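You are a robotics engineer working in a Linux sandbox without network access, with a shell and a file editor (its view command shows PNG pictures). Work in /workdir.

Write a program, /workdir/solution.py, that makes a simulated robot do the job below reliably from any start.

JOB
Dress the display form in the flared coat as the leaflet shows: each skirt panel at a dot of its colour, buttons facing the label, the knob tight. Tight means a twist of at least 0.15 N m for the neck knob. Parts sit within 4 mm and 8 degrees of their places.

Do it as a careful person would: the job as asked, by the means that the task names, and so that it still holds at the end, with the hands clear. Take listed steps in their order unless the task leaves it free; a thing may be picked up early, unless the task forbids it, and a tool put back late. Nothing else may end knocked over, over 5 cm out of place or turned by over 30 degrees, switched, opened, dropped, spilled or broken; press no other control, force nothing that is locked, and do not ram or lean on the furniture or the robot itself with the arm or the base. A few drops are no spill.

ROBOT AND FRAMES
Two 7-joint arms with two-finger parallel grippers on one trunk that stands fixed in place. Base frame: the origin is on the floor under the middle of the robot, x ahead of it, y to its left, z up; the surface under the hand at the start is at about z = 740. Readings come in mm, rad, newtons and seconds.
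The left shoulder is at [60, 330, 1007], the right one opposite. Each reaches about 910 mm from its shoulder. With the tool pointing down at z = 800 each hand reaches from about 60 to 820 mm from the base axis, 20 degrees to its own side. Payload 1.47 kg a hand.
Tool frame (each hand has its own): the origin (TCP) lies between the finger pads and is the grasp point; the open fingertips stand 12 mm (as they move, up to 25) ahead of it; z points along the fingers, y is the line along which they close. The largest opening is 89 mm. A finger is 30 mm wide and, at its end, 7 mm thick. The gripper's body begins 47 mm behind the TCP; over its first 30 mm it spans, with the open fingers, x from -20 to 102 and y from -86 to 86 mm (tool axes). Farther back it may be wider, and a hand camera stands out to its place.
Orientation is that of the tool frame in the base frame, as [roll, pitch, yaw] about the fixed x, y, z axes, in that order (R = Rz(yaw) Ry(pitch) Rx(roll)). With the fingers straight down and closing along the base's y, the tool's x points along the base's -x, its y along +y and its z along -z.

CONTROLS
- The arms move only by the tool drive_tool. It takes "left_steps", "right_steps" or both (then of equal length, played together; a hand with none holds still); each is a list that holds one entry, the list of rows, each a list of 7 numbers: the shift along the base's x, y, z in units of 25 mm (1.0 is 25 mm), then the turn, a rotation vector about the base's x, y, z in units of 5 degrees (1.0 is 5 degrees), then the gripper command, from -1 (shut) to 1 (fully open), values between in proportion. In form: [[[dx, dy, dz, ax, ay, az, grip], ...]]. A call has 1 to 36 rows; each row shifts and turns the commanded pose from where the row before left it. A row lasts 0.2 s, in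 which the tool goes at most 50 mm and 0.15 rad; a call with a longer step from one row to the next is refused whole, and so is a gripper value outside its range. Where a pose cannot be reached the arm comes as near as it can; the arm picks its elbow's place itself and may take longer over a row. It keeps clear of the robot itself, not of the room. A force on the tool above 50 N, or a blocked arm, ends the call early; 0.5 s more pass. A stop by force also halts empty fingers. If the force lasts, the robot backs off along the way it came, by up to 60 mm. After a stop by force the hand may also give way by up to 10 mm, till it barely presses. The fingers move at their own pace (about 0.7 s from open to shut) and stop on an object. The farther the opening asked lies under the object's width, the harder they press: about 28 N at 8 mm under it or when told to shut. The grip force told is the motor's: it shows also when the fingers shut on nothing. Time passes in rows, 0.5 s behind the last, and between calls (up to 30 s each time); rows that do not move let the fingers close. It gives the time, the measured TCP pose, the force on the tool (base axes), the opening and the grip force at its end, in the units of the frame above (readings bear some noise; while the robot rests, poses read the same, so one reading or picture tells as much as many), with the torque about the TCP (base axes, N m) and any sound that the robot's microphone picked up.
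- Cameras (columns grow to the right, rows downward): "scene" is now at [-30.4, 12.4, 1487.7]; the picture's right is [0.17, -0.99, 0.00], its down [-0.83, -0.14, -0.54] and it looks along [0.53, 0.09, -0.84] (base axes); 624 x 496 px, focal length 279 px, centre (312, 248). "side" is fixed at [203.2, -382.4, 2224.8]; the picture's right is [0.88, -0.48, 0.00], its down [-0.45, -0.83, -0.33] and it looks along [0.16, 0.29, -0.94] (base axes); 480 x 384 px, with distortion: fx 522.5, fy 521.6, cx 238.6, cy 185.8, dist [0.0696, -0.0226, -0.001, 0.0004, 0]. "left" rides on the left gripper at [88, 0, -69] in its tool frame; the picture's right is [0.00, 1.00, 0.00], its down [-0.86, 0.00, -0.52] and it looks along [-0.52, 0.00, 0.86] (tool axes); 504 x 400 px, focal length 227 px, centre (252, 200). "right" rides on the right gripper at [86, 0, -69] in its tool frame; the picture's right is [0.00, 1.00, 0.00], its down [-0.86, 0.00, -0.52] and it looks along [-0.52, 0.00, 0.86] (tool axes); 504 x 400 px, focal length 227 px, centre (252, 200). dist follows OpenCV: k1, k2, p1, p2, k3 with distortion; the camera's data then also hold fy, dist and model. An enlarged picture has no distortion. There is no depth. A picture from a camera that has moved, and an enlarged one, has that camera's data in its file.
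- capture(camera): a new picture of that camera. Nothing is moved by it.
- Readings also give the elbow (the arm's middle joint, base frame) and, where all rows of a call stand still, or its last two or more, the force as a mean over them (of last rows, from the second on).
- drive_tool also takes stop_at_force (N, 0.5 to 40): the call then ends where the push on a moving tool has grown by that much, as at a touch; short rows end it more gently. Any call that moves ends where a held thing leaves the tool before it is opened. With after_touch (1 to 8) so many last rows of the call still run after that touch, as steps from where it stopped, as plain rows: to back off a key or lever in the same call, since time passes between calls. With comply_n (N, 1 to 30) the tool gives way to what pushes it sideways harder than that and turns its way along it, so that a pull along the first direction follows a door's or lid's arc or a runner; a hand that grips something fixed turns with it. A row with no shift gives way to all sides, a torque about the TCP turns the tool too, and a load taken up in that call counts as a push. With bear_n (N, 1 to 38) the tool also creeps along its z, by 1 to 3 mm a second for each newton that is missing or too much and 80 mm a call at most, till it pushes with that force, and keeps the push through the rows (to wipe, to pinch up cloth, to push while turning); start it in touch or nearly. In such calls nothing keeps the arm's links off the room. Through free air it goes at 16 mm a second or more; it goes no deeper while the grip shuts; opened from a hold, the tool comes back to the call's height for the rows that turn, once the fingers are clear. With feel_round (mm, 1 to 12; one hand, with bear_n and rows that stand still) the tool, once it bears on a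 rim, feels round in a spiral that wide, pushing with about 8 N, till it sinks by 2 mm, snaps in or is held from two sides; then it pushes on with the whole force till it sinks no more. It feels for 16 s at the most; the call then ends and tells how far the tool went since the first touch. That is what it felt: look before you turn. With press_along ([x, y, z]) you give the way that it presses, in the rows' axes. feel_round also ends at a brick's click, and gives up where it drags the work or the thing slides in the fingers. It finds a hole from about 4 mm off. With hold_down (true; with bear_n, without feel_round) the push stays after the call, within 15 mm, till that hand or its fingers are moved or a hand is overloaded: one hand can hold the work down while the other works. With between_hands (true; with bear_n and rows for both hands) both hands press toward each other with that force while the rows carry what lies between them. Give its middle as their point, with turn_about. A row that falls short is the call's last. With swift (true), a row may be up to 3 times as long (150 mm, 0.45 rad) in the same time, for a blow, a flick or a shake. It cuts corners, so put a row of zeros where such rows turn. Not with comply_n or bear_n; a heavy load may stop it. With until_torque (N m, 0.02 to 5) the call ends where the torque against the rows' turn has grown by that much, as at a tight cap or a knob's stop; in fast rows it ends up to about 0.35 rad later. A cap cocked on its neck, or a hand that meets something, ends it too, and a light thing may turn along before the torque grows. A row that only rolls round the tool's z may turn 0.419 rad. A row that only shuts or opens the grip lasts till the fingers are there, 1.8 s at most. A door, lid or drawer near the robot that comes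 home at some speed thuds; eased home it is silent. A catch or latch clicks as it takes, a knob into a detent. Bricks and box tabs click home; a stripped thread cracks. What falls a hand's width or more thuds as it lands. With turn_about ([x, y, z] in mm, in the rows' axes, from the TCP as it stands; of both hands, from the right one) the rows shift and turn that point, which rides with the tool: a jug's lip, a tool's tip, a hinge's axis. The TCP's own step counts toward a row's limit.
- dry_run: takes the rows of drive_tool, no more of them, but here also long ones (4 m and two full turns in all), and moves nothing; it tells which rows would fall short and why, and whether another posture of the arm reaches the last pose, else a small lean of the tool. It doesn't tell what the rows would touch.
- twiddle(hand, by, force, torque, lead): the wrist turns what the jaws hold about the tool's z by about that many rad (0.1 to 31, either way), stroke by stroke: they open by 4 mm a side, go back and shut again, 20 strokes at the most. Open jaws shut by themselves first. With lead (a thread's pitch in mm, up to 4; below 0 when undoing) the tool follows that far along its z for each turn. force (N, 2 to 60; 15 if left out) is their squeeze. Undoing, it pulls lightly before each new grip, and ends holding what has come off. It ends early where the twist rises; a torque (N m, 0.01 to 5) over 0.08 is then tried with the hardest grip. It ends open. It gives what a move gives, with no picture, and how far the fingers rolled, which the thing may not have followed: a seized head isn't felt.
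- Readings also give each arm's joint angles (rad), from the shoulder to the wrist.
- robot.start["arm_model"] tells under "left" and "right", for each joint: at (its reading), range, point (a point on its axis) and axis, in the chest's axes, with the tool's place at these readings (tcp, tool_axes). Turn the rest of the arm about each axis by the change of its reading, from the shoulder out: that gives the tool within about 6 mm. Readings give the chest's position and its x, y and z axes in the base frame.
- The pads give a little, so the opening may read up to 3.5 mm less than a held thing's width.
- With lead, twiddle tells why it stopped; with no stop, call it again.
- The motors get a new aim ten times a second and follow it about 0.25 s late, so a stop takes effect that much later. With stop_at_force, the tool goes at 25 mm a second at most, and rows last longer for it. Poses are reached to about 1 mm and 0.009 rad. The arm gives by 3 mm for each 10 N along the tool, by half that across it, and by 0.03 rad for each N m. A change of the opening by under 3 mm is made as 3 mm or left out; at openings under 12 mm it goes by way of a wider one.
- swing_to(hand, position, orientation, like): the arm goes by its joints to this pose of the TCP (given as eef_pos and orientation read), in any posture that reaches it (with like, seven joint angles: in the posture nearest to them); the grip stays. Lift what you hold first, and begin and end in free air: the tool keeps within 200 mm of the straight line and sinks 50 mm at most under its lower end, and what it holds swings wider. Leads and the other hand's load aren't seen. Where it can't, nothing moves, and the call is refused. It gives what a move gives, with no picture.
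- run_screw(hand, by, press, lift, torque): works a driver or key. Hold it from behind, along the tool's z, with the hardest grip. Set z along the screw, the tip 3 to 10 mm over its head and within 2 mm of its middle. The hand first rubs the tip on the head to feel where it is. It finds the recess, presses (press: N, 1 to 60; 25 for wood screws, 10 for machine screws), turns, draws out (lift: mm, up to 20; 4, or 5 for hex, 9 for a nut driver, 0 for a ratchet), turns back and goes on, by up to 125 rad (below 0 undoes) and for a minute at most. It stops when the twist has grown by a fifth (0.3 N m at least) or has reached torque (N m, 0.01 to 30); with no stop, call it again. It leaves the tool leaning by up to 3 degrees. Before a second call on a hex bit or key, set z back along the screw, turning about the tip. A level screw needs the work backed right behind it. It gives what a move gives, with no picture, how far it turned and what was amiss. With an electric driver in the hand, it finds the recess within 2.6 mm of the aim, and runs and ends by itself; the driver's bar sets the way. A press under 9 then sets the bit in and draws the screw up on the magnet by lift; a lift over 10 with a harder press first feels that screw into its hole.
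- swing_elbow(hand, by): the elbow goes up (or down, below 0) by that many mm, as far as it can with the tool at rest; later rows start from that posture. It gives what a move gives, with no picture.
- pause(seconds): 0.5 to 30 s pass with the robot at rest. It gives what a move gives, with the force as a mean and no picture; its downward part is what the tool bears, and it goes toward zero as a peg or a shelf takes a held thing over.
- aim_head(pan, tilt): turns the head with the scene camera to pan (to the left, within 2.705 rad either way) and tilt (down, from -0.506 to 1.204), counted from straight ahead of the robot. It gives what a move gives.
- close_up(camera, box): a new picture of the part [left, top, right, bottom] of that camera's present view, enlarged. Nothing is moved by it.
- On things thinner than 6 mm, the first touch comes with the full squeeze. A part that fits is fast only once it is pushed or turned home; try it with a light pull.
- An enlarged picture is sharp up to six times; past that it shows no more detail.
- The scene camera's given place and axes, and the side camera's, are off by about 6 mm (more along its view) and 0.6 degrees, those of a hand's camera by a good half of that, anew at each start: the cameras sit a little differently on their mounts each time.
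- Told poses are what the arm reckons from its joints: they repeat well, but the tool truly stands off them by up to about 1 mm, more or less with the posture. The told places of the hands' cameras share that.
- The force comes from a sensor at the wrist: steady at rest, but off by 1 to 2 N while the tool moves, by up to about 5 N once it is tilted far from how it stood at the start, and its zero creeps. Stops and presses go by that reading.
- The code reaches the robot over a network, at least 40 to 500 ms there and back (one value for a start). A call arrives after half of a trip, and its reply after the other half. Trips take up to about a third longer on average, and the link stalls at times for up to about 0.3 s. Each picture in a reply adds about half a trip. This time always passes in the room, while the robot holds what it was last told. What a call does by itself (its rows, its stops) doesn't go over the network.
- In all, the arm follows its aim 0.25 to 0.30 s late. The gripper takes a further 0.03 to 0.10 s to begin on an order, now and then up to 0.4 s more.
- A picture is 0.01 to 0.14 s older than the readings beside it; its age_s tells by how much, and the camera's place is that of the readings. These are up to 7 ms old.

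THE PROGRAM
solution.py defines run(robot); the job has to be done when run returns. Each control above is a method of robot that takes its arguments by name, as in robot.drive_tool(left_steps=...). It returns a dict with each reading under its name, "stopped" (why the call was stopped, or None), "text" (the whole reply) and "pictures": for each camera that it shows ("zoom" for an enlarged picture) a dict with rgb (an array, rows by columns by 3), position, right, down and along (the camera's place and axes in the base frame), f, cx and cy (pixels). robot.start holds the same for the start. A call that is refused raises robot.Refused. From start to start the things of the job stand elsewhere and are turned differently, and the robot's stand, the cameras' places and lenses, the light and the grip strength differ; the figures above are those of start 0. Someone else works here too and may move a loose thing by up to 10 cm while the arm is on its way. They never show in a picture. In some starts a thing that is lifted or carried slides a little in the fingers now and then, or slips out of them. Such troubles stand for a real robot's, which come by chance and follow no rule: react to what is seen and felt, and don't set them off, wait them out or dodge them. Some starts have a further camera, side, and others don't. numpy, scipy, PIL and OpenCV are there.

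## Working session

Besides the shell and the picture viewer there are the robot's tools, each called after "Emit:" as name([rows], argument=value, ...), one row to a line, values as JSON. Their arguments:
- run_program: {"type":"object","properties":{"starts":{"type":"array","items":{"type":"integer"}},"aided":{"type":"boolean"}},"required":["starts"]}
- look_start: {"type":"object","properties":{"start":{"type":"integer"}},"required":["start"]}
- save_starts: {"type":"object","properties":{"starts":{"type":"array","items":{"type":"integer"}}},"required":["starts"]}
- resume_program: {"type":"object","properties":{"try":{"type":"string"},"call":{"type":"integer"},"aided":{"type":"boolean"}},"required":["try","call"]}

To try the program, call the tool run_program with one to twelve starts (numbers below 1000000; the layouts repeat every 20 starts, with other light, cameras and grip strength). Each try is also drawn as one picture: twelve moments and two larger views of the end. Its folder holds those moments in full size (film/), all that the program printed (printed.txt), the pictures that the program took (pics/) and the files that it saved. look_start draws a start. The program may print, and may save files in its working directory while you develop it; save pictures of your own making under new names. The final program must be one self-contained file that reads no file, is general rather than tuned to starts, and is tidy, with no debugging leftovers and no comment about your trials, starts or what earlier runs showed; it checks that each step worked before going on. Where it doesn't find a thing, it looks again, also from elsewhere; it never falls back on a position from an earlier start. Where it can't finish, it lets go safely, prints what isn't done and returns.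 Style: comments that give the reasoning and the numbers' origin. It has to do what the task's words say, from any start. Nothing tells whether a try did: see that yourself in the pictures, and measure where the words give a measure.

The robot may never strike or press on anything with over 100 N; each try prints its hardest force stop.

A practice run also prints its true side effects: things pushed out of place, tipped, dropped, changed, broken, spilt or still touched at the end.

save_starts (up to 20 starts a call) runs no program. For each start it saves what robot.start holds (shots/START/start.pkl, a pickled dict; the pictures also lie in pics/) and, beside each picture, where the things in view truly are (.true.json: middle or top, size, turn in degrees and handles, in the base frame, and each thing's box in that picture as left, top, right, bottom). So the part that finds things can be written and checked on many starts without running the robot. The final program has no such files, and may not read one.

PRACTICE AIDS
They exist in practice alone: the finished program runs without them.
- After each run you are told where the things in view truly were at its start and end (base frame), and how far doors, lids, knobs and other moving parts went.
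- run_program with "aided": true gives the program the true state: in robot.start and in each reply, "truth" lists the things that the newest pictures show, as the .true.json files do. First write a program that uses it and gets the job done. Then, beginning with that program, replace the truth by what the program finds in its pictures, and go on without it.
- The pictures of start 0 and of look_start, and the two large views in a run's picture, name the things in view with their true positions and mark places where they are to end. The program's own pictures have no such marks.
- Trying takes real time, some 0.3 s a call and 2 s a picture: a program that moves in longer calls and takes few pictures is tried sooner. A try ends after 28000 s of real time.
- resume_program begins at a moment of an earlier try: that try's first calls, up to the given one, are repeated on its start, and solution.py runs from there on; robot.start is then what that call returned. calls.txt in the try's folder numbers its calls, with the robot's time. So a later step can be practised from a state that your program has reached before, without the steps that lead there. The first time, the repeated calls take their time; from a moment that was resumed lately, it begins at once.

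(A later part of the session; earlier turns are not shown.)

```bash
cd /workdir; ls; wc -l src/*; cat dev/t12.py; ls runs | tail -20
```

```text
__pycache__
dev
final_v1.py
final_v2.py
pics
runs
shots
solution.py
src
src_bak_c11
src_bak_c12
start0
   107 src/a_geometry.py
   413 src/b_vision.py
   161 src/c_parts.py
   417 src/d_arm.py
   551 src/e_world.py
   173 src/f_plan.py
   399 src/g_job.py
   343 src/h_job.py
  2564 total
# forced drops over the pin, then the knob alone
import pickle
_ins=Dresser.insert;DROPS=['A','B']
def insert(self,station,thing):
    if not DROPS or thing.kind is KNOB:return _ins(self,station,thing)
    mode=DROPS.pop(0);arm=station.arm;seat=station.stop.tag;hold=self.sight(arm,thing,seat)
    off=(-2.6,0.8,9) if mode=='A' else (-3,-1,9)
    arm.move(seat.base.T@seat.T@shift(*off)@OFFERS[thing.kind]@hold,speed=15,stop_at_force=5)
    o=arm.order;arm.grip(24);arm.move(arm.aim@shift(z=-25),speed=40);arm.grip(o);print('dropped',mode,arm.holds)
    if mode=='A':raise Astray(thing)
    raise Astray(self.world.form)
Dresser.insert=insert
_fa=Job.find_again
def find_again(self,t):
    _fa(self,t);f=self.world.things[-1]
    if t is not self.world.form:print('found',f.middle.round(),f.seat and twist(inv(f.seat.base.T@f.seat.T)@f.T).round(2))
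Job.find_again=find_again
_insp=Dresser.inspect
def inspect(self,arm,t):
    r=_insp(self,arm,t)
    if t.kind is not KNOB or not r:print('inspect',t.kind.name,r,(inv(t.seat.base.T@t.seat.T)@t.T)[:3,3].round(1))
    return r
Dresser.inspect=inspect
_call=Rig.call
def call(self,c,**k):
    r=_call(self,c,**k)
    if c=='twiddle':print(' tw',k['torque'] if 'torque' in k else '',r.get('fingers rolled'),r.get('strokes'),r[k['hand']+'_eef_pos'][2],r['stopped'])
    return r
Rig.call=call
_release=Dresser.release
def probe(self,station,knob):
    arm=station.arm;pics=[];tq=lambda:float(arm.reading('wrist_torque')[2])
    def centre(at):
        self.inspect(arm,knob);q=arm.q;d=q.copy();d[6]+=.1
        a=(arm.limits[:,6].mean()-q[6])*np.sign(rotvec(inv(arm.tool_at(q))@arm.tool_at(d))[2])+at
        T=pose(apply(knob.T,(0,0,station.grip.T[2,3])),axes(-Z,arm.tool[:3,0]));arm.grip(39);arm.move(T,speed=10,stop_at_force=5)
        arm.move(*[T@turn(Z,a*t) for t in(.25,.5,.75,1)],speed=140);arm.move(T@turn(Z,a),speed=10,trim=True)
    centre(0)
    for tag,step,n in(('tight',.08,7),('undo',-.1,12)):
        zero=tq();L=[]
        def snap():
            p=self.rig.call('close_up',camera=arm.name,box=[190,185,314,283])['pictures']['zoom'];L.append((yaw_of(arm.tool),tq()-zero,cv2.imencode('.png',p['rgb'])[1],p['f']))
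        arm.grip(0);F=arm.reading('grasp_force');snap()
        for i in range(n):arm.drive([np.r_[0,0,0,arm.tool[:3,2]*step]]+[np.zeros(6)]*2);arm.aim=arm.tool;snap()
        arm.grip(39);pics.append((tag,L));print(tag,f'F{F:.0f}',*[f'{100*l[1]:.0f}' for l in L[1:]])
    pickle.dump(pics,open('knob.pkl','wb'))
def release(self,station,thing,carrier=None):
    if thing.kind is KNOB and thing.seat and self.twiddles<18 and not hasattr(self,'_probed'):
        self._probed=1;probe(self,station,thing)
    _release(station,thing,carrier)
Dresser.release=release
def work(self):
    self.look_round();w=self.world;self.home=self.working_place();K=PANELS[RED]
    self.persist(lambda:self.deliver(self.held()) if self.held() else self.fetch(K),lambda:len(self.free(K))<4 and not DROPS,12)
    self.twiddles=18;self.persist(lambda:self.deliver(self.held()) if self.held() else self.fetch(KNOB),lambda:hasattr(self,'_probed') or self.twiddles<12,6)
Job.work=work
039_start185
040_start185
041_start185
042_start185
043_start185
044_start178
045_start0
045_start115
045_start127
045_start137
045_start145
045_start178
045_start185
045_start49
045_start68
045_start95
046_start127
046_start185
046_start49
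046_start68
```

```bash
cd /workdir; cat src/g_job.py
```

```text
# ---------------------------------------------------------------------------------------------
# Handling
# ---------------------------------------------------------------------------------------------

# A place in the coat: the pose T in the axes of the thing that bears it.
Seat = namedtuple("Seat", "base T")

# The way out of a seat, in its axes: first till the part is about 4 mm clear of the pin, stud, neck or slot
# that takes it, as the shapes give them, and then on to free air.
WAYS = {**dict.fromkeys(PANELS.values(), ((0, 0, 12), (22, 0, 32))), BELT: ((0, 0, 132), (0, 0, 155)),
        BODICE: ((0, 0, 120), (0, 0, 142)), SLEEVE: ((0, 0, 24), (25, 0, 44)), COLLAR: ((0, 0, 21), (0, 0, 58)),
        DISC: ((0, 0, 20), (0, 0, 45)), KNOB: ((0, 0, 12), (0, 0, 30))}
# A panel is offered with its hem 5 mm out, so that the tab lands first and the hem then swings in.
OFFERS = dict.fromkeys(PANELS.values(), turn(Y, -2.5 * DEG))
# A sleeve's tab has play in its slot, so once it is let go it hangs a little nearer to the body.
SAGS = {SLEEVE: shift(z=0.4) @ turn(Y, 1.9 * DEG)}
NUDGED = (0.7, 0.7, 0.4, 0.001, 0.001, 0.004)   # the form from one picture to the next
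# Pins and slots catch within about 1.5 mm. If the aim by sight has missed, the next ones lie round it.
AIMS = ((0, 0), (1.2, 0), (-1.2, 0), (0, 1.2), (0, -1.2))
FORM_WEIGHT = 13.5  # N, as the wrist feels it
GIVE = 0.5          # mm that the outstretched arm gives for each N; the robot's description has 0.3
PITCH = 1.0         # of the stud's thread, which has the size of M6
# N m. The turning wrist feels about half as much again as the knob keeps at rest, so the 0.15 asked for
# is felt as TIGHT. Last strokes up to FIRM give the margin: the pads slip about there, so nothing is forced.
TIGHT, FIRM = 0.24, 0.32


class Astray(Failed):
    """A thing is not where it was thought to be."""

    def __init__(self, thing):
        super().__init__(f"the {thing.kind.name} has gone astray")
        self.thing = thing


def in_hand(kind):
    """How far a thing may slide and pivot between the pads. The belt is seen face on, where its tilt
    hardly shows, so one fit may change that only a little."""
    return np.array((2.0, 0.8, 2.0) + ((0.015,) * 3 if kind is BELT else (0.04, 0.1, 0.04)))


def misfit(kind, T, goal):
    """How far a thing at T is from the goal: mm at its origin or its middle, and the angle."""
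    d = inv(goal) @ T
    points = np.array([np.zeros(3), kind.middle])
    angle = np.arccos(np.clip(d[2, 2], -1, 1)) if kind.period == 0 else np.linalg.norm(rotvec(d))
    return np.linalg.norm(apply(d, points) - points, axis=1).max(), angle


class Dresser:
    """The single moves of the job, each checked by sight or by feel."""

    def __init__(self, robot):
        self.rig = Rig(robot)
        self.world = World(self.rig)
        self.grip, self.missed = None, []       # the grip in use, and those that have failed
        self.twiddles = 18      # calls left for the knob: its 6 turns take 3, and weak jaws need more

    # --- looking

    def views(self, arm, points, margin=15.0):
        """Pictures of these points from the hand's camera and, unless the arm hides them, the head's."""
        w = self.world
        eye = w.scene_camera.T[:3, 3]
        free = w.blockers()[-1].shape.hides(points, eye).mean() < 0.7
        return [w.photo(camera, points, margin) for camera in ([arm, None] if free else [arm])]

    def refit(self, thing, views, sigma, frame, guesses=(), good=0.8):
        """Fits a thing where it should be, and if that is poor, from other guesses (poses in frame's axes)."""
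        links = [k for view in views for k in view.links] + (thing.carrier.links if thing.carrier else [])

        def restore(T, poses):
            for link, link_pose in zip(links, poses):
                link.T = link_pose
            thing.put(T, thing.carrier)

        start, first, best = thing.T, [k.T for k in links], (-1,)
        for guess in (None, np.eye(4), *guesses):
            restore(start if guess is None else frame @ guess @ inv(frame) @ start, first)
            thing.loosen(sigma, frame)
            if guess is not None:
                slide(views[0], thing, thing.own[0], 10)
                thing.own[0].prior = thing.own[0].T
                for view in views[1:]:
                    slide(view, thing, view.links[0], 6)
            best = max(best, (self.world.merit(thing, views, 3), thing.T, [k.T for k in links]), key=lambda b: b[0])
            if best[0] > good:
                break
        if best[0] < 0.6 and len(views) == 2:       # the arm may hide more from the head than it should
            restore(start, first)
            return self.refit(thing, views[:1], sigma, frame, guesses, good)
        restore(*best[1:])
        if thing.kind is BODICE:        # only the colour of the placket tells its front from its back
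            front = sum(self.world.colour_share(thing, view) for view in views)
            thing.put(best[1] @ turn(Z, np.pi), thing.carrier)
            if sum(self.world.colour_share(thing, view) for view in views) < front + 0.08:
                thing.put(best[1], thing.carrier)
        return best[0]

    def check_hold(self, arm, thing, views=None):
        """Makes sure that the hand still holds the thing and, given pictures, measures how."""
        if not arm.holds:
            raise Astray(thing)
        if views:
            pivots = [turn(Y, a * DEG) for a in (10, -10, 20, -20, 32, -32, 45, -45)]
            if self.refit(thing, views, in_hand(thing.kind), arm.tool @ shift(z=20), pivots) < 0.5:
                raise Failed(f"the {thing.kind.name} is not to be made out in the hand")
            self.note_load(arm, thing)

    @staticmethod
    def note_load(arm, thing):
        points = apply(inv(arm.tool) @ thing.T, thing.kind.hull)
        arm.load = np.column_stack([points, np.full(len(points), 2.0)])

    def measure_coat(self, views, *also, but=None):
        """Fits the form with all that is on it, together with these things, which the caller has loosened.
        What the cameras' places are off by then drops out of the one's pose relative to the other."""
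        form = self.world.form
        coat = [t for t in self.world.things if t.rides(form) and t not in (*also, but)]
        start = form.T
        for doubt in (2.5, 8, 25):
            form.put(upright(form.T))
            form.loosen(np.multiply(NUDGED, np.array([doubt / 2.5] * 2 + [1, 1, 1, doubt / 2.5]) ** 1.5), form.T)
            if doubt > 10:
                slide(views[-1], form, form.own[0], doubt)
            pairs = [(view, t) for t in coat + list(also) for view in views]
            shares, counts = np.array(fit(pairs, min(doubt, 6))[:len(views) * len(coat)]).T
            if shares @ counts > 0.6 * counts.sum() > 20:
                return
        form.put(start)
        raise Astray(form)

    # --- where things are taken and left

    @staticmethod
    def targets(kind, seats):
        """The stops at which a kind of thing goes into these seats."""
        stops = []
        for seat in seats:
            for T in variants(kind, seat.T):
                offer = OFFERS.get(kind, np.eye(4))
                way = [seat.base.T @ T @ shift(*p) @ offer for p in WAYS[kind]]
                stops.append(Stop(seat.base.T @ T @ offer, way, None, Seat(seat.base, T)))
        return stops

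    @staticmethod
    def sources(thing):
        """The stops at which a thing is taken from where it lies or hangs."""
        stops = []
        for T in variants(thing.kind, thing.T):
            if thing.seat is None:
                way = [shift(z=45) @ T]
            else:
                seat = thing.seat.base.T @ thing.seat.T
                way = [pose(apply(seat, p), T[:3, :3]) for p in WAYS[thing.kind]]
            stops.append(Stop(T, way, thing))
        return stops

    # --- the moves

    def reach(self, station):
        """Goes to a thing, looks once more, and brings the open fingers round it. Tells whether they are."""
        w, arm, grip, stop = self.world, station.arm, station.grip, station.stop
        thing = stop.thing
        thing.put(stop.T, thing.carrier)
        w.park(arm.other)
        arm.grip(grip.opening)
        arm.swing(station.q_back, w.obstacles())
        views = self.views(arm, thing.corners)
        level = thing.seat is None and w.beyond_mat(thing.middle) < -thing.kind.radius
        if thing is w.form:
            self.measure_coat(views)
        elif self.refit(thing, views, RESTING if level else TIPPED, pose(thing.middle)) < 0.6:
            self.missed.append(id(grip.T))      # if it is there after all, it will be seen from elsewhere
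            thing.put(stop.T, thing.carrier)
            raise Astray(thing)
        elif (sunk := w.sunk(thing.kind, thing.T, 6)) > 2:      # one picture tells the distance poorly
            thing.put(w.raised(thing.kind, thing.T, sunk - 1, views[0].T[:3, 3]), thing.carrier)
        if max(misfit(thing.kind, thing.T, stop.T) / np.array([4, 4 * DEG])) > 1:
            return False
        if thing.kind.period == 0:
            thing.put(pose(thing.T[:3, 3], axes(thing.T[:3, 2], stop.T[:3, 0])), thing.carrier)
        tool = thing.T @ grip.T
        if arm.move(tool @ shift(z=-15), stop_at_force=6) and not arm.move(tool, speed=10, stop_at_force=3):
            arm.move(arm.tool @ shift(z=-0.7))
        if gap(arm.tool, tool)[0] < 3:
            return True
        self.missed.append(id(grip.T))
        arm.move(tool @ station.back)
        return False

    def clasp(self, station):
        """Goes to a thing and grips it. Tells whether it holds it."""
        arm, grip, thing = station.arm, station.grip, station.stop.thing
        if not self.reach(station):
            return False
        # 8 mm under the width gives the full squeeze, and the opening may then read up to 3.5 mm less.
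        if not -4 < arm.grip(grip.width - 9) - grip.width < 1.5 + 0.1 * grip.width:
            self.missed.append(id(grip.T))
            self.release(station, thing, thing.carrier)
            return False
        self.grip, thing.seat, thing.rested = grip, None, thing.T
        thing.put(arm.tool @ inv(grip.T), arm)
        self.note_load(arm, thing)
        return True

    def lift(self, station):
        arm, stop = station.arm, station.stop
        way = [T @ inv(stop.T) @ arm.tool for T in stop.way]
        arm.move(way[0], speed=25, stop_at_force=20)
        self.check_hold(arm, stop.thing)
        if way[1:]:
            arm.move(*way[1:], speed=70)

    @staticmethod
    def release(station, thing, carrier=None):
        """Opens the fingers, leaves the thing to its new carrier, and draws the hand back."""
        arm = station.arm
        thing.put(thing.T, carrier)
        arm.load = np.zeros((0, 4))
        arm.grip(station.grip.opening)
        arm.move(arm.aim @ station.back, speed=50)

    def sight(self, arm, thing, seat):
        """Measures the held thing and its seat in the same pictures. Gives the tool's pose in the thing's axes."""
        goal = seat.base.T @ seat.T
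        self.check_hold(arm, thing)
        views = self.views(arm, np.vstack([thing.corners, apply(goal @ inv(thing.T), thing.corners)]), 25)
        self.check_hold(arm, thing, views)
        if seat.base is not self.world.form:
            seat.base.loosen(SETTLED)
        self.measure_coat(views, thing.loosen(in_hand(thing.kind) / 2, arm.tool @ shift(z=20)))
        return inv(thing.T) @ arm.tool

    def insert(self, station, thing):
        """Lines a held thing up over its seat by sight and lowers it. Tells whether it is home."""
        arm, seat, kind = station.arm, station.stop.tag, thing.kind
        offer, ((_, _, hover), outside) = OFFERS.get(kind, np.eye(4)), WAYS[kind]

        def at(*offset):
            return seat.base.T @ seat.T @ shift(*offset) @ offer

        hold = self.sight(arm, thing, seat)
        if max(gap(hold, station.grip.T) / np.array([6, 8 * DEG])) > 1:
            return False
        for aim in AIMS:
            for speed in (50, 15, 15, 15):
                if not arm.move(at(*aim, hover) @ hold, speed=speed, stop_at_force=5):
                    self.check_hold(arm, thing)         # a move also ends where the thing slips out
                    arm.move(at(*outside) @ hold, speed=25, stop_at_force=12)
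                    self.check_hold(arm, thing)
                    raise Astray(self.world.form)       # nothing should be in the way so far out
                hold = self.sight(arm, thing, seat)
                miss = inv(at(*aim, hover)) @ thing.T
                if np.linalg.norm(miss[:2, 3]) < 1.0 and misfit(kind, miss, np.eye(4))[1] < 1.2 * DEG:
                    break
            # Slowly till it has entered; the stop at a touch comes 0.25 s late.
            entered = max(0.7, hover - 35)
            if arm.move(at(*aim, hover) @ hold, at(*aim, entered) @ hold, speed=6, stop_at_force=3) and entered > 1:
                if arm.move(at(*aim, 8) @ hold, speed=20, stop_at_force=5):
                    arm.move(at(*aim, 0.7) @ hold, speed=6, stop_at_force=3)
            hold = self.sight(arm, thing, seat)
            height = (inv(at()) @ thing.T)[2, 3]
            if 2.5 < height < hover - 9:        # it has entered, and only rubs
                arm.move(shift(z=0.7 - height) @ arm.tool, speed=12, stop_at_force=9)
                hold = self.sight(arm, thing, seat)
            # It drops the last bit when the fingers open, but the knob stays on the start of its thread.
            home = at(0, 0, np.clip(height, 0, 4 if kind is KNOB else 2))
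            if max(misfit(kind, thing.T, home) / np.array([3, 6 * DEG])) < 1:
                return True
            arm.move(shift(z=at(0, 0, hover)[2, 3] - thing.T[2, 3]) @ arm.tool, speed=25, stop_at_force=12)
            hold = self.sight(arm, thing, seat)
        arm.move(at(*outside) @ hold, speed=50, stop_at_force=8)
        return False

    def lay_down(self, station, thing):
        """Lowers a held thing till it touches the mat and lets go. If it has shifted in the hand, it stays
        held, so that another place is planned."""
        arm, stop = station.arm, station.stop
        arm.swing(station.q_out, self.world.obstacles())
        self.check_hold(arm, thing, self.views(arm, thing.corners))
        hold = inv(thing.T) @ arm.tool
        if max(gap(hold, station.grip.T) / np.array([6, 8 * DEG])) < 1:
            arm.move(shift(z=6) @ stop.T @ hold, stop_at_force=6)
            arm.move(shift(z=-2) @ stop.T @ hold, speed=8, stop_at_force=3)
            self.check_hold(arm, thing)
            self.release(station, thing)
            if thing.kind.lying(stop.T)[2, :3] @ stop.T[2, :3] < 0.99:     # it was let go to tip over
                raise Astray(thing)

    def screw(self, station, knob):
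        """Turns the knob, which is between the fingers, down the stud. It is tight once the wrist has
        felt the twist rise with the knob on the disc; higher up, that means that it has caught askew."""
        arm, form, tight = station.arm, self.world.form, False

        def twiddle(by, **options):
            reply = self.rig.call("twiddle", hand=arm.name, by=by, lead=PITCH if by > 0 else -PITCH, **options)
            arm.aim, arm.order, arm.load = arm.tool, arm.width, np.zeros((0, 4))
            return "rose to the torque" in (reply["stopped"] or "")

        knob.put(knob.T, form)
        while self.twiddles and not tight:
            self.twiddles -= 1
            start = arm.tool[2, 3]
            risen = twiddle(31, torque=TIGHT)
            knob.put(shift(z=arm.tool[2, 3] - start) @ knob.T, form)
            self.inspect(arm, knob)
            tight = risen and (inv(form.T @ knob.seat.T) @ knob.T)[2, 3] < 2
            if risen and not tight:
                twiddle(-2 * np.pi, force=40)
                arm.grip(station.grip.opening)
            centred = pose(apply(knob.T, (0, 0, station.grip.T[2, 3])), axes(-Z, arm.tool[:3, 0]))
            arm.move(centred, speed=10, stop_at_force=5)
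        if tight:
            twiddle(2 * np.pi, torque=FIRM)
        self.release(station, knob, form)
        knob.sits = self.inspect(arm, knob) and tight

    def off_seat(self, thing, views):
        """Measures a thing on the form. Gives the share that it uses of the 4 mm and 8 degrees allowed."""
        self.measure_coat(views, but=thing)
        home = thing.seat.T @ SAGS.get(thing.kind, np.eye(4))
        seat, start = thing.seat.base.T @ home, thing.T
        # A free fit can slide along the line of sight, onto the edges beside the thing's own. It counts
        # only where it explains the pictures better than a fit that stays near the seat.
        thing.put(seat, thing.carrier)
        merit, near = self.world.merit(thing.loosen((0.7, 0.012), seat), views, 1.2), thing.T
        thing.put(start, thing.carrier)
        free = self.refit(thing, views, (1.5, 0.03), start, [inv(start) @ seat], good=1)
        if max(merit, free) < 0.5:
            raise Astray(thing)
        if merit > free - 0.03:
            thing.put(near, thing.carrier)
        thing.loosen(SETTLED, thing.T)
        return max(misfit(thing.kind, thing.T, thing.seat.base.T @ home) / np.array([4, 8 * DEG]))

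    def inspect(self, arm, thing):
        """Whether a thing sits well, with a quarter of what is allowed kept for the error in measuring."""
        return self.off_seat(thing, self.views(arm, thing.corners, 25)) < 0.75

    def review(self, kinds):
        """Looks at the coat from both sides and from the front, since the hand may have pushed one part
        while it set the next. A part that no picture shows well keeps its last measure."""
        w, views = self.world, []
        things = [t for t in w.things if t.kind in kinds and t.sits]
        corners = np.vstack([t.corners for t in things])
        for arm in w.arms:
            w.park(arm.other)
            directions = [heading(arm.side * a * DEG, e * DEG) for a in (90, 110, 135, 160) for e in (55, 40)]
            if w.vantage(arm, corners.mean(0), 280, directions):
                views.append(w.photo(arm, corners, 20))
        w.park(w.arms[-1])
        views.append(w.photo(None, corners, 20))
        self.measure_coat(views)
        for thing in things:
            good = [view for view in views if len(view.outline(thing)[0]) > 30]
            thing.sits = not good or self.off_seat(thing, good) < 0.9

    def haul(self, station):
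        """Takes the form along its way, hanging by its post just clear of the mat. The pads can barely
        hold its weight. Where it has slid down the hand rises again before the next step, for if it
        drags, the post wrenches the jaws open."""
        arm, form, way = station.arm, station.stop.thing, station.stop.way
        unloaded, width, ground, risen = arm.reading("contact_force")[2], arm.width, form.T[2, 3], 0
        for A, B in zip(way[:1] + way, way):
            lacking = FORM_WEIGHT - (unloaded - arm.reading("contact_force")[2])
            rise = GIVE * lacking + 1.5 if lacking > 1.5 else 0
            if risen + rise > 28 or abs(arm.width - width) > 1.5:
                break
            risen += rise
            arm.move(shift(z=rise) @ B @ inv(A) @ arm.tool, speed=70, trim=True)
        arm.move(shift(z=-risen) @ arm.tool, speed=8, trim=True, stop_at_force=FORM_WEIGHT - 2)
        self.release(station, form)
        form.put(shift(z=ground - form.T[2, 3]) @ form.T)

    def move_form(self, angle, position):
        """Turns the form by the angle and brings it to the position, in as many strokes as the wrist needs."""
        w, form = self.world, self.world.form
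        for _ in range(8):
            start, planner = form.T, Planner(w, FORM)
            step = (position - start[:3, 3]) * [1, 1, 0]
            if abs(angle) < 3 * DEG and np.linalg.norm(step) < 4:
                return
            for share in (1, 0.67, 0.5, 0.34, 0.2):
                count = int(share * max(abs(angle) / (20 * DEG), np.linalg.norm(step) / 20)) + 2
                way = [pose(t * step + 6 * Z) @ start @ turn(Z, t * angle) for t in np.linspace(0, share, count)]
                stops, obstacles = [Stop(start, way, form)], w.obstacles(but=form)
                stations = [s for arm in w.arms for grip in self.grips(FORM) for s in planner.stations(arm, grip, stops)
                            if arm.follow(s.q_out, [way[-1] @ grip.T @ s.back], obstacles, Arm.REST) is not None]
                if stations:
                    break
            else:
                raise Failed("the form's post is out of reach")
            station = min(stations, key=lambda s: s.cost + s.grip.cost)
            if self.clasp(station):
                self.haul(station)
            w.find_form_again(0)
            angle -= share * angle / 2 + wrap(yaw_of(form.T) - yaw_of(start) - share * angle / 2)
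        raise Failed("the form cannot be turned")
```

```bash
cd /workdir; cat src/h_job.py
```

```text
# ---------------------------------------------------------------------------------------------
# The job
# ---------------------------------------------------------------------------------------------

KIT = {PANELS[RED]: 5, PANELS[PALE]: 5, BELT: 1, BODICE: 1, SLEEVE: 2, COLLAR: 1, DISC: 1, KNOB: 1}
# The leaflet's order. The coat is looked over after each stage, while its parts can still be set right.
STAGES = [(PANELS[RED],), tuple(PANELS.values()), (BELT, BODICE, SLEEVE), (SLEEVE, COLLAR, DISC, KNOB)]
HANDY = 6.0         # a plan that costs more is weighed against turning the form or laying the thing elsewhere


def pin_seat(form, face):
    return Seat(form, turn(Z, face * FACE) @ shift(19.5, 0, WAIST))


class Job(Dresser):
    """What to do next, and what to do when it has not worked."""

    def __init__(self, robot):
        super().__init__(robot)
        self.home = None        # where the form is to stand
        self.offers = 0         # how often what is in the hand may still be offered to its seat
        self.meant = None       # where it was meant to go

    def grips(self, kind):
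        """A grip that has failed is tried less readily."""
        return [grip._replace(cost=grip.cost + 1.5 * self.missed.count(id(grip.T))) for grip in GRIPS[kind]]

    def seats(self, kind):
        """Each part lies on the one before: 2 mm of tabs, 12 of belt, the bodice's 82.8 to the shoulders
        and 99.8 to the top of the neck, 8.9 of disc."""
        w = self.world
        if kind in PANELS.values():
            return [pin_seat(w.form, face) for face in w.faces[kind.main]]
        if kind is SLEEVE:
            return [Seat(w.of(BODICE)[0], turn(Z, side * np.pi / 2) @ shift(30, 0, 82.8)) for side in (1, -1)]
        if kind is COLLAR:
            return [Seat(w.of(BODICE)[0], shift(z=82.8))]
        return [Seat(w.form, shift(z=WAIST + {BELT: 2, BODICE: 14, DISC: 113.8, KNOB: 122.7}[kind]))]

    def free(self, kind):
        """The seats for this kind that nothing sits in yet."""
        taken = [t.seat.T[:3, 3] for t in self.world.of(kind) if t.sits]
        return [seat for seat in self.seats(kind) if not any(np.allclose(seat.T[:3, 3], p) for p in taken)]

    def loose(self, kind):
        """Where each thing of this kind that is still to go on can be taken. One that hangs badly comes
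        first, and so does one that has strayed, since it may lie on top of the others."""
        things = [t for t in self.world.of(kind) if not t.sits]
        return [self.sources(t) for t in [t for t in things if t.seat or t.strayed] or things]

    def better_turn(self, kind, cost):
        """A turn of the form after which the next panel costs clearly less than now, or None. Of those,
        the one that brings most open faces within easy reach, and if it can, the label back to the front."""
        w, form = self.world, self.world.form
        start, things, costs, options = form.T, w.things, {}, []
        form.put(self.home)
        w.things = [t for t in things if t.carrier is not form]     # each face's cost, as if it were bare
        for panel in PANELS.values():
            planner, sources = Planner(w, panel), sum(self.loose(panel), [])
            faces = [self.targets(panel, [pin_seat(form, k)]) for k in range(10)]
            plans = [planner.transfer(sources or face, face, GRIPS[panel]) for face in faces]
            costs[panel] = [plan.cost if plan else 99 for plan in plans]
        form.put(start)
        w.things = things
        for k in range(10):
            now, then = ([costs[panel][(round(yaw_of(seat.T) / FACE) + k) % 10] for seat in self.free(panel)]
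                         for panel in (kind, PANELS[PALE]))
            angle = wrap(yaw_of(self.home) + k * FACE - yaw_of(start))
            if abs(angle) > FACE / 2 and min(now) + 2 < cost:
                work = np.minimum(now, 10).sum() + 0.3 * np.minimum(then, 10).sum()
                options.append((work + 0.3 * abs(angle) + 4 * (k > 0), angle))
        return min(options)[1] if options else None

    def free_spots(self, kind):
        """Spots on the mat that are as clear of everything as can be had, and near the arms."""
        w, chosen = self.world, []
        x, y = w.mat_half - kind.radius - 10
        spots = np.array([apply(w.mat, (u, v, 0)) for u in np.linspace(-x, x, 9) for v in np.linspace(-y, y, 25)])
        others = [t.distance for t in w.things if not any(map(t.rides, w.arms))]
        room = clearance(np.column_stack([spots + 12 * Z, np.full(len(spots), kind.radius)])[:, None], others)
        cost = np.hypot(spots[:, 0] - 430, 0.5 * (np.abs(spots[:, 1]) - 120)) + 6 * np.clip(40 - room, 0, None)
        for p in spots[np.argsort(cost)]:
            if len(chosen) < 4 and all(np.linalg.norm(p - c) > 110 for c in chosen):
                chosen.append(p)
        return chosen

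    def places(self, thing):
        """Places to lay a thing down: the way up that it came in the kit, tilted so that it tips over, or
        else the way up that it lay. Each has a cost, which holds if no way is known from there to the seat."""
        kind, obstacles = thing.kind, self.world.obstacles(but=thing)[2:]
        rests, spots, lay = [(kind.rests[0], 14)], self.free_spots(kind), kind.lying(thing.rested)
        rests += [(lay, 25)] * (lay is not kind.rests[0])
        rests += [(T, 6 + i) for i, T in enumerate(kind.tips) if kind.lying(T) is not lay]
        for rest, cost in rests:
            for p in spots:
                poses = [pose(p) @ turn(Z, a * DEG) @ rest for a in range(0, 360, 45)]
                hull = np.column_stack([kind.hull, np.zeros(len(kind.hull))])
                around = [Stop(U, [shift(z=45) @ U]) for U in poses if clearance(placed(hull, U), obstacles) > 10]
                for stops in [around] if kind.period == 0 else [[stop] for stop in around]:
                    yield stops, cost

    def relay(self, planner, thing, targets, first_leg):
        """The cheapest first leg to a place from which the thing can go to its seat, with the cost of both."""
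        best = None
        for count, (stops, cost) in enumerate(self.places(thing)):
            if first := first_leg(stops):
                second = planner.transfer(stops, targets, GRIPS[thing.kind])
                cost = first.cost + 2 + (second.cost if second else cost)
                best = first._replace(cost=cost) if best is None or cost < best.cost else best
            if best and best.cost < HANDY + count / 8:
                break
        return best

    def fetch(self, kind):
        """Takes up the next thing. The one that is hardest to bring goes first, while it has most choice."""
        planner, grips = Planner(self.world, kind), self.grips(kind)
        targets, loose = self.targets(kind, self.free(kind)), self.loose(kind)
        plans = [planner.transfer(sources, targets, grips) for sources in loose]
        if kind is SLEEVE and len(loose) == 2:      # each must leave the other a shoulder that it can get to
            pairs = ([planner.transfer(sources, [target], grips) for sources, target in zip(loose, order)]
                     for order in (targets, targets[::-1]))
            plans = min(pairs, key=lambda pair: sum(p.cost if p else 50 for p in pair))
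        plans = [plan for plan in plans if plan]
        plan = max((p for p in plans if p.cost < HANDY), key=lambda p: p.cost, default=None)
        if plan is None:
            plan = min(plans, key=lambda p: p.cost, default=None)
            cost = plan.cost if plan else 50
            if kind in PANELS.values() and (angle := self.better_turn(kind, cost)) is not None:
                return self.move_form(angle, self.home[:3, 3])
            other = self.relay(planner, loose[0][0].thing, targets,
                               lambda stops: planner.transfer(loose[0], stops, grips))
            plan = other if other and other.cost < cost else plan
        if plan is None:
            raise Astray(loose[0][0].thing)     # it may not lie as it seemed to
        self.offers, self.meant = 2 if plan.leave.stop.tag else 0, plan.leave.stop.T[:3, 3]
        thing = plan.take.stop.thing
        if kind is KNOB and thing.seat:
            if self.reach(plan.take):
                self.screw(plan.take, thing)
        elif self.clasp(plan.take):
            self.lift(plan.take)

    def deliver(self, thing):
        """Puts a held thing on the form or, if it cannot go there as it is held, lays it down."""
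        w, arm, kind, planner = self.world, thing.carrier, thing.kind, Planner(self.world, thing.kind)
        self.check_hold(arm, thing)
        self.check_hold(arm, thing, self.views(arm, thing.corners))
        # A way that was just within reach for the grip as planned serves for a grip very like it.
        held, targets = self.grip._replace(T=inv(thing.T) @ arm.tool), self.targets(kind, self.free(kind))
        grips = [held, self.grip] if max(gap(held.T, self.grip.T) / np.array([4, 6 * DEG])) < 1 else [held]

        def delivery(stops):
            return next(filter(None, (planner.delivery(arm, grip, stops) for grip in grips)), None)

        meant = [stop for stop in targets if np.linalg.norm(stop.T[:3, 3] - self.meant) < 5]
        station = self.offers and (delivery(meant) or delivery(targets))
        if not station:
            station = self.relay(planner, thing, targets, delivery)
            if station is None:
                raise Failed(f"there is no place to lay down the {kind.name}")
            return self.lay_down(station, thing)
        self.offers -= 1
        seat, slipped = station.stop.tag, False
        arm.swing(station.q_out, w.obstacles())
        try:
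            if not self.insert(station, thing):
                return self.missed.append(id(self.grip.T))
        except Astray as trouble:
            if trouble.thing is not thing:
                raise
            slipped = True      # perhaps into its seat: the look that follows tells
            thing.put(seat.base.T @ seat.T, arm)
        thing.seat = seat
        if kind is KNOB and not slipped:
            self.screw(station, thing)
        else:
            self.release(station, thing, w.form)
            thing.sits = self.inspect(arm, thing) and kind is not KNOB

    # --- when something has gone wrong

    def held(self):
        return next((t for t in self.world.things if t.carrier in self.world.arms), None)

    def back_off(self, arm):
        """Draws a hand that is close to something back along its fingers."""
        if arm.room(arm.q[None], self.world.obstacles())[0] < 15:
            arm.move(arm.tool @ shift(z=-50), speed=40, stop_at_force=10)

    def set_aside(self, thing):
        """Lowers what the hand holds onto a free spot till it touches, however it hangs, and lets go."""
        w, arm, kind = self.world, thing.carrier, thing.kind
        if not arm.holds:
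            return
        obstacles, options = w.obstacles(), []
        for spot in self.free_spots(kind):
            for yaw in range(0, 360, 45):
                low = pose(spot + (tip(arm.width) + 2) * Z, axes(-Z, heading(yaw * DEG)))
                if clearance(placed(hand_balls(OPEN), shift(z=5) @ low), obstacles) > 0:
                    high = shift(z=2 * kind.radius + 15) @ low
                    options += [(cost, q, low) for q, cost in arm.best_postures(high, obstacles, arm.q)
                                if arm.follow(q, [low], obstacles, arm.other.q) is not None]
        if not options:
            raise Failed(f"there is no room to put down the {kind.name}")
        _, q, low = min(options, key=lambda o: o[0])
        arm.swing(q, obstacles)
        arm.move(low, speed=15, stop_at_force=2.5)
        thing.put(thing.T)
        arm.load = np.zeros((0, 4))
        arm.grip(arm.width + 25)
        arm.move(shift(z=2 * kind.radius) @ arm.tool, speed=50)

    def find_again(self, thing):
        """Someone has moved a thing, or it has slipped from the hand: perhaps back to where it came from,
        onto a seat, where a pin may hold it 7 mm up, or down the side of the form."""
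        w, kind, last = self.world, thing.kind, thing.T
        for arm in w.arms:
            if thing.carrier is arm:
                arm.load, last = np.zeros((0, 4)), thing.rested
                arm.grip(self.grip.opening)
                thing.put(thing.T)
        if thing is not w.form:
            w.things.remove(thing)
        for arm in w.arms:
            self.back_off(arm)
        if thing is w.form:
            return w.find_form_again(100)

        def nearest_seat(T):
            return min(self.free(kind), key=lambda seat: misfit(kind, T, seat.base.T @ seat.T)[0])

        found = w.look_at(kind, [last])
        if not found and np.linalg.norm((thing.middle - w.form.middle)[:2]) < 190:
            seat = nearest_seat(thing.T)
            poses = [seat.base.T @ seat.T @ shift(z=z) for z in (0, 7)]
            found = w.look_at(kind, [*poses, *w.leaning(kind, thing.middle)])
        if found:
            w.things.append(found)
        elif w.search([kind], thing.middle):
            raise Failed(f"the {kind.name} is not to be found again")
        found = w.things[-1]
        found.strayed, seat = gap(found.T, last)[0] > 8, nearest_seat(found.T)
        if max(misfit(kind, found.T, seat.base.T @ seat.T) / np.array([12, 15 * DEG])) < 1:
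            found.seat = seat
            found.put(found.T, w.form)

    def persist(self, step, done, tries):
        """Repeats a step till it is done, and makes good what goes wrong on the way."""
        failures = 0
        for _ in range(tries):
            try:
                if done():
                    return
                step()
            except Astray as trouble:
                print(f"Looking again: {trouble}.")
                self.find_again(trouble.thing)
            except (Failed, self.rig.robot.Refused) as trouble:
                print(f"Trying again: {trouble}.")
                failures += 1
                for arm in self.world.arms:
                    self.back_off(arm)
                if failures % 2 == 0 and (thing := self.held()):
                    self.set_aside(thing)
                    self.find_again(thing)
        if not done():
            raise Failed("it does not come right")

    # --- the whole

    def fill(self, kind):
        """Fills all the seats of one kind. Each part takes two steps; the rest is room for mishaps."""
        self.persist(lambda: self.deliver(self.held()) if self.held() else self.fetch(kind),
                     lambda: not self.free(kind), 12 + 5 * KIT[kind])

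    def working_place(self):
        """The knob is turned with the fingers straight down, and so an arm reaches 640 mm from its shoulder.
        A form that stands farther off is brought nearer, if it can be, by less than 5 cm."""
        w, start = self.world, self.world.form.T
        rim = np.column_stack([ring(100, -8), np.zeros(32)])
        others = [t.distance for t in w.things if t is not w.form]

        def cost(step):
            reach = min(np.linalg.norm((start[:3, 3] + step - arm.shoulder)[:2]) for arm in w.arms)
            room, way = clearance(placed(rim, pose(step) @ start), others), np.linalg.norm(step)
            return (max(0, reach - 605) + 20 * max(0, reach - 636) + 0.5 * way + 20 * (way > 0)
                    + 5 * max(0, way - 45) + 5 * max(0, 25 - room) + 1000 * (room < 3))

        return pose(min((d * heading(a * DEG) for d in range(0, 90, 3) for a in range(100, 261, 5)), key=cost)) @ start

    def look_round(self):
        """Surveys the table. If that fails, it begins afresh with the head turned another way."""
        for pan, tilt in ((0.0, 0.9), (0.2, 1.05)):
            try:
                return self.world.survey()
            except Failed as trouble:
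                print(f"Looking again: {trouble}.")
            self.finish()
            self.rig.call("aim_head", pan=pan, tilt=tilt)
            self.rig.call("capture", camera="scene")
            self.world = World(self.rig)
        self.world.survey()

    def work(self):
        """Dresses the form. If it has been turned for the skirt, it is turned back before the belt goes on."""
        self.look_round()
        w = self.world
        self.home = self.working_place()
        for kinds in STAGES:
            if kinds[0] in (PANELS[RED], BELT):
                self.persist(lambda: self.move_form(wrap(yaw_of(self.home) - yaw_of(w.form.T)), self.home[:3, 3]),
                             lambda: max(gap(w.form.T, self.home) / np.array([5, 3 * DEG])) < 1, 3)
            for _ in range(3):
                for kind in kinds:
                    self.fill(kind)
                try:
                    self.review(kinds)
                except Astray as trouble:
                    self.find_again(trouble.thing)
                if not any(map(self.free, kinds)):
                    break
            else:
                raise Failed("the parts do not stay in their places")

    def finish(self):
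        """Puts down what is still held and takes the hands clear."""
        if thing := self.held():
            self.set_aside(thing)
        for arm in self.world.arms:
            self.back_off(arm)
            self.world.park(arm)


def run(robot):
    job = Job(robot)
    for part in (job.work, job.finish):
        try:
            part()
        except Exception as trouble:    # whatever has stopped the work, the hands still let go and go clear
            print(f"Given up: {trouble}.")
    counts = {kind.name: count - sum(t.sits for t in job.world.of(kind)) for kind, count in KIT.items()}
    left = ", ".join(f"{count} x {name}" for name, count in counts.items() if count)
    print(f"Not done: {left}." if left else "The form is dressed and the knob is tight.")
```

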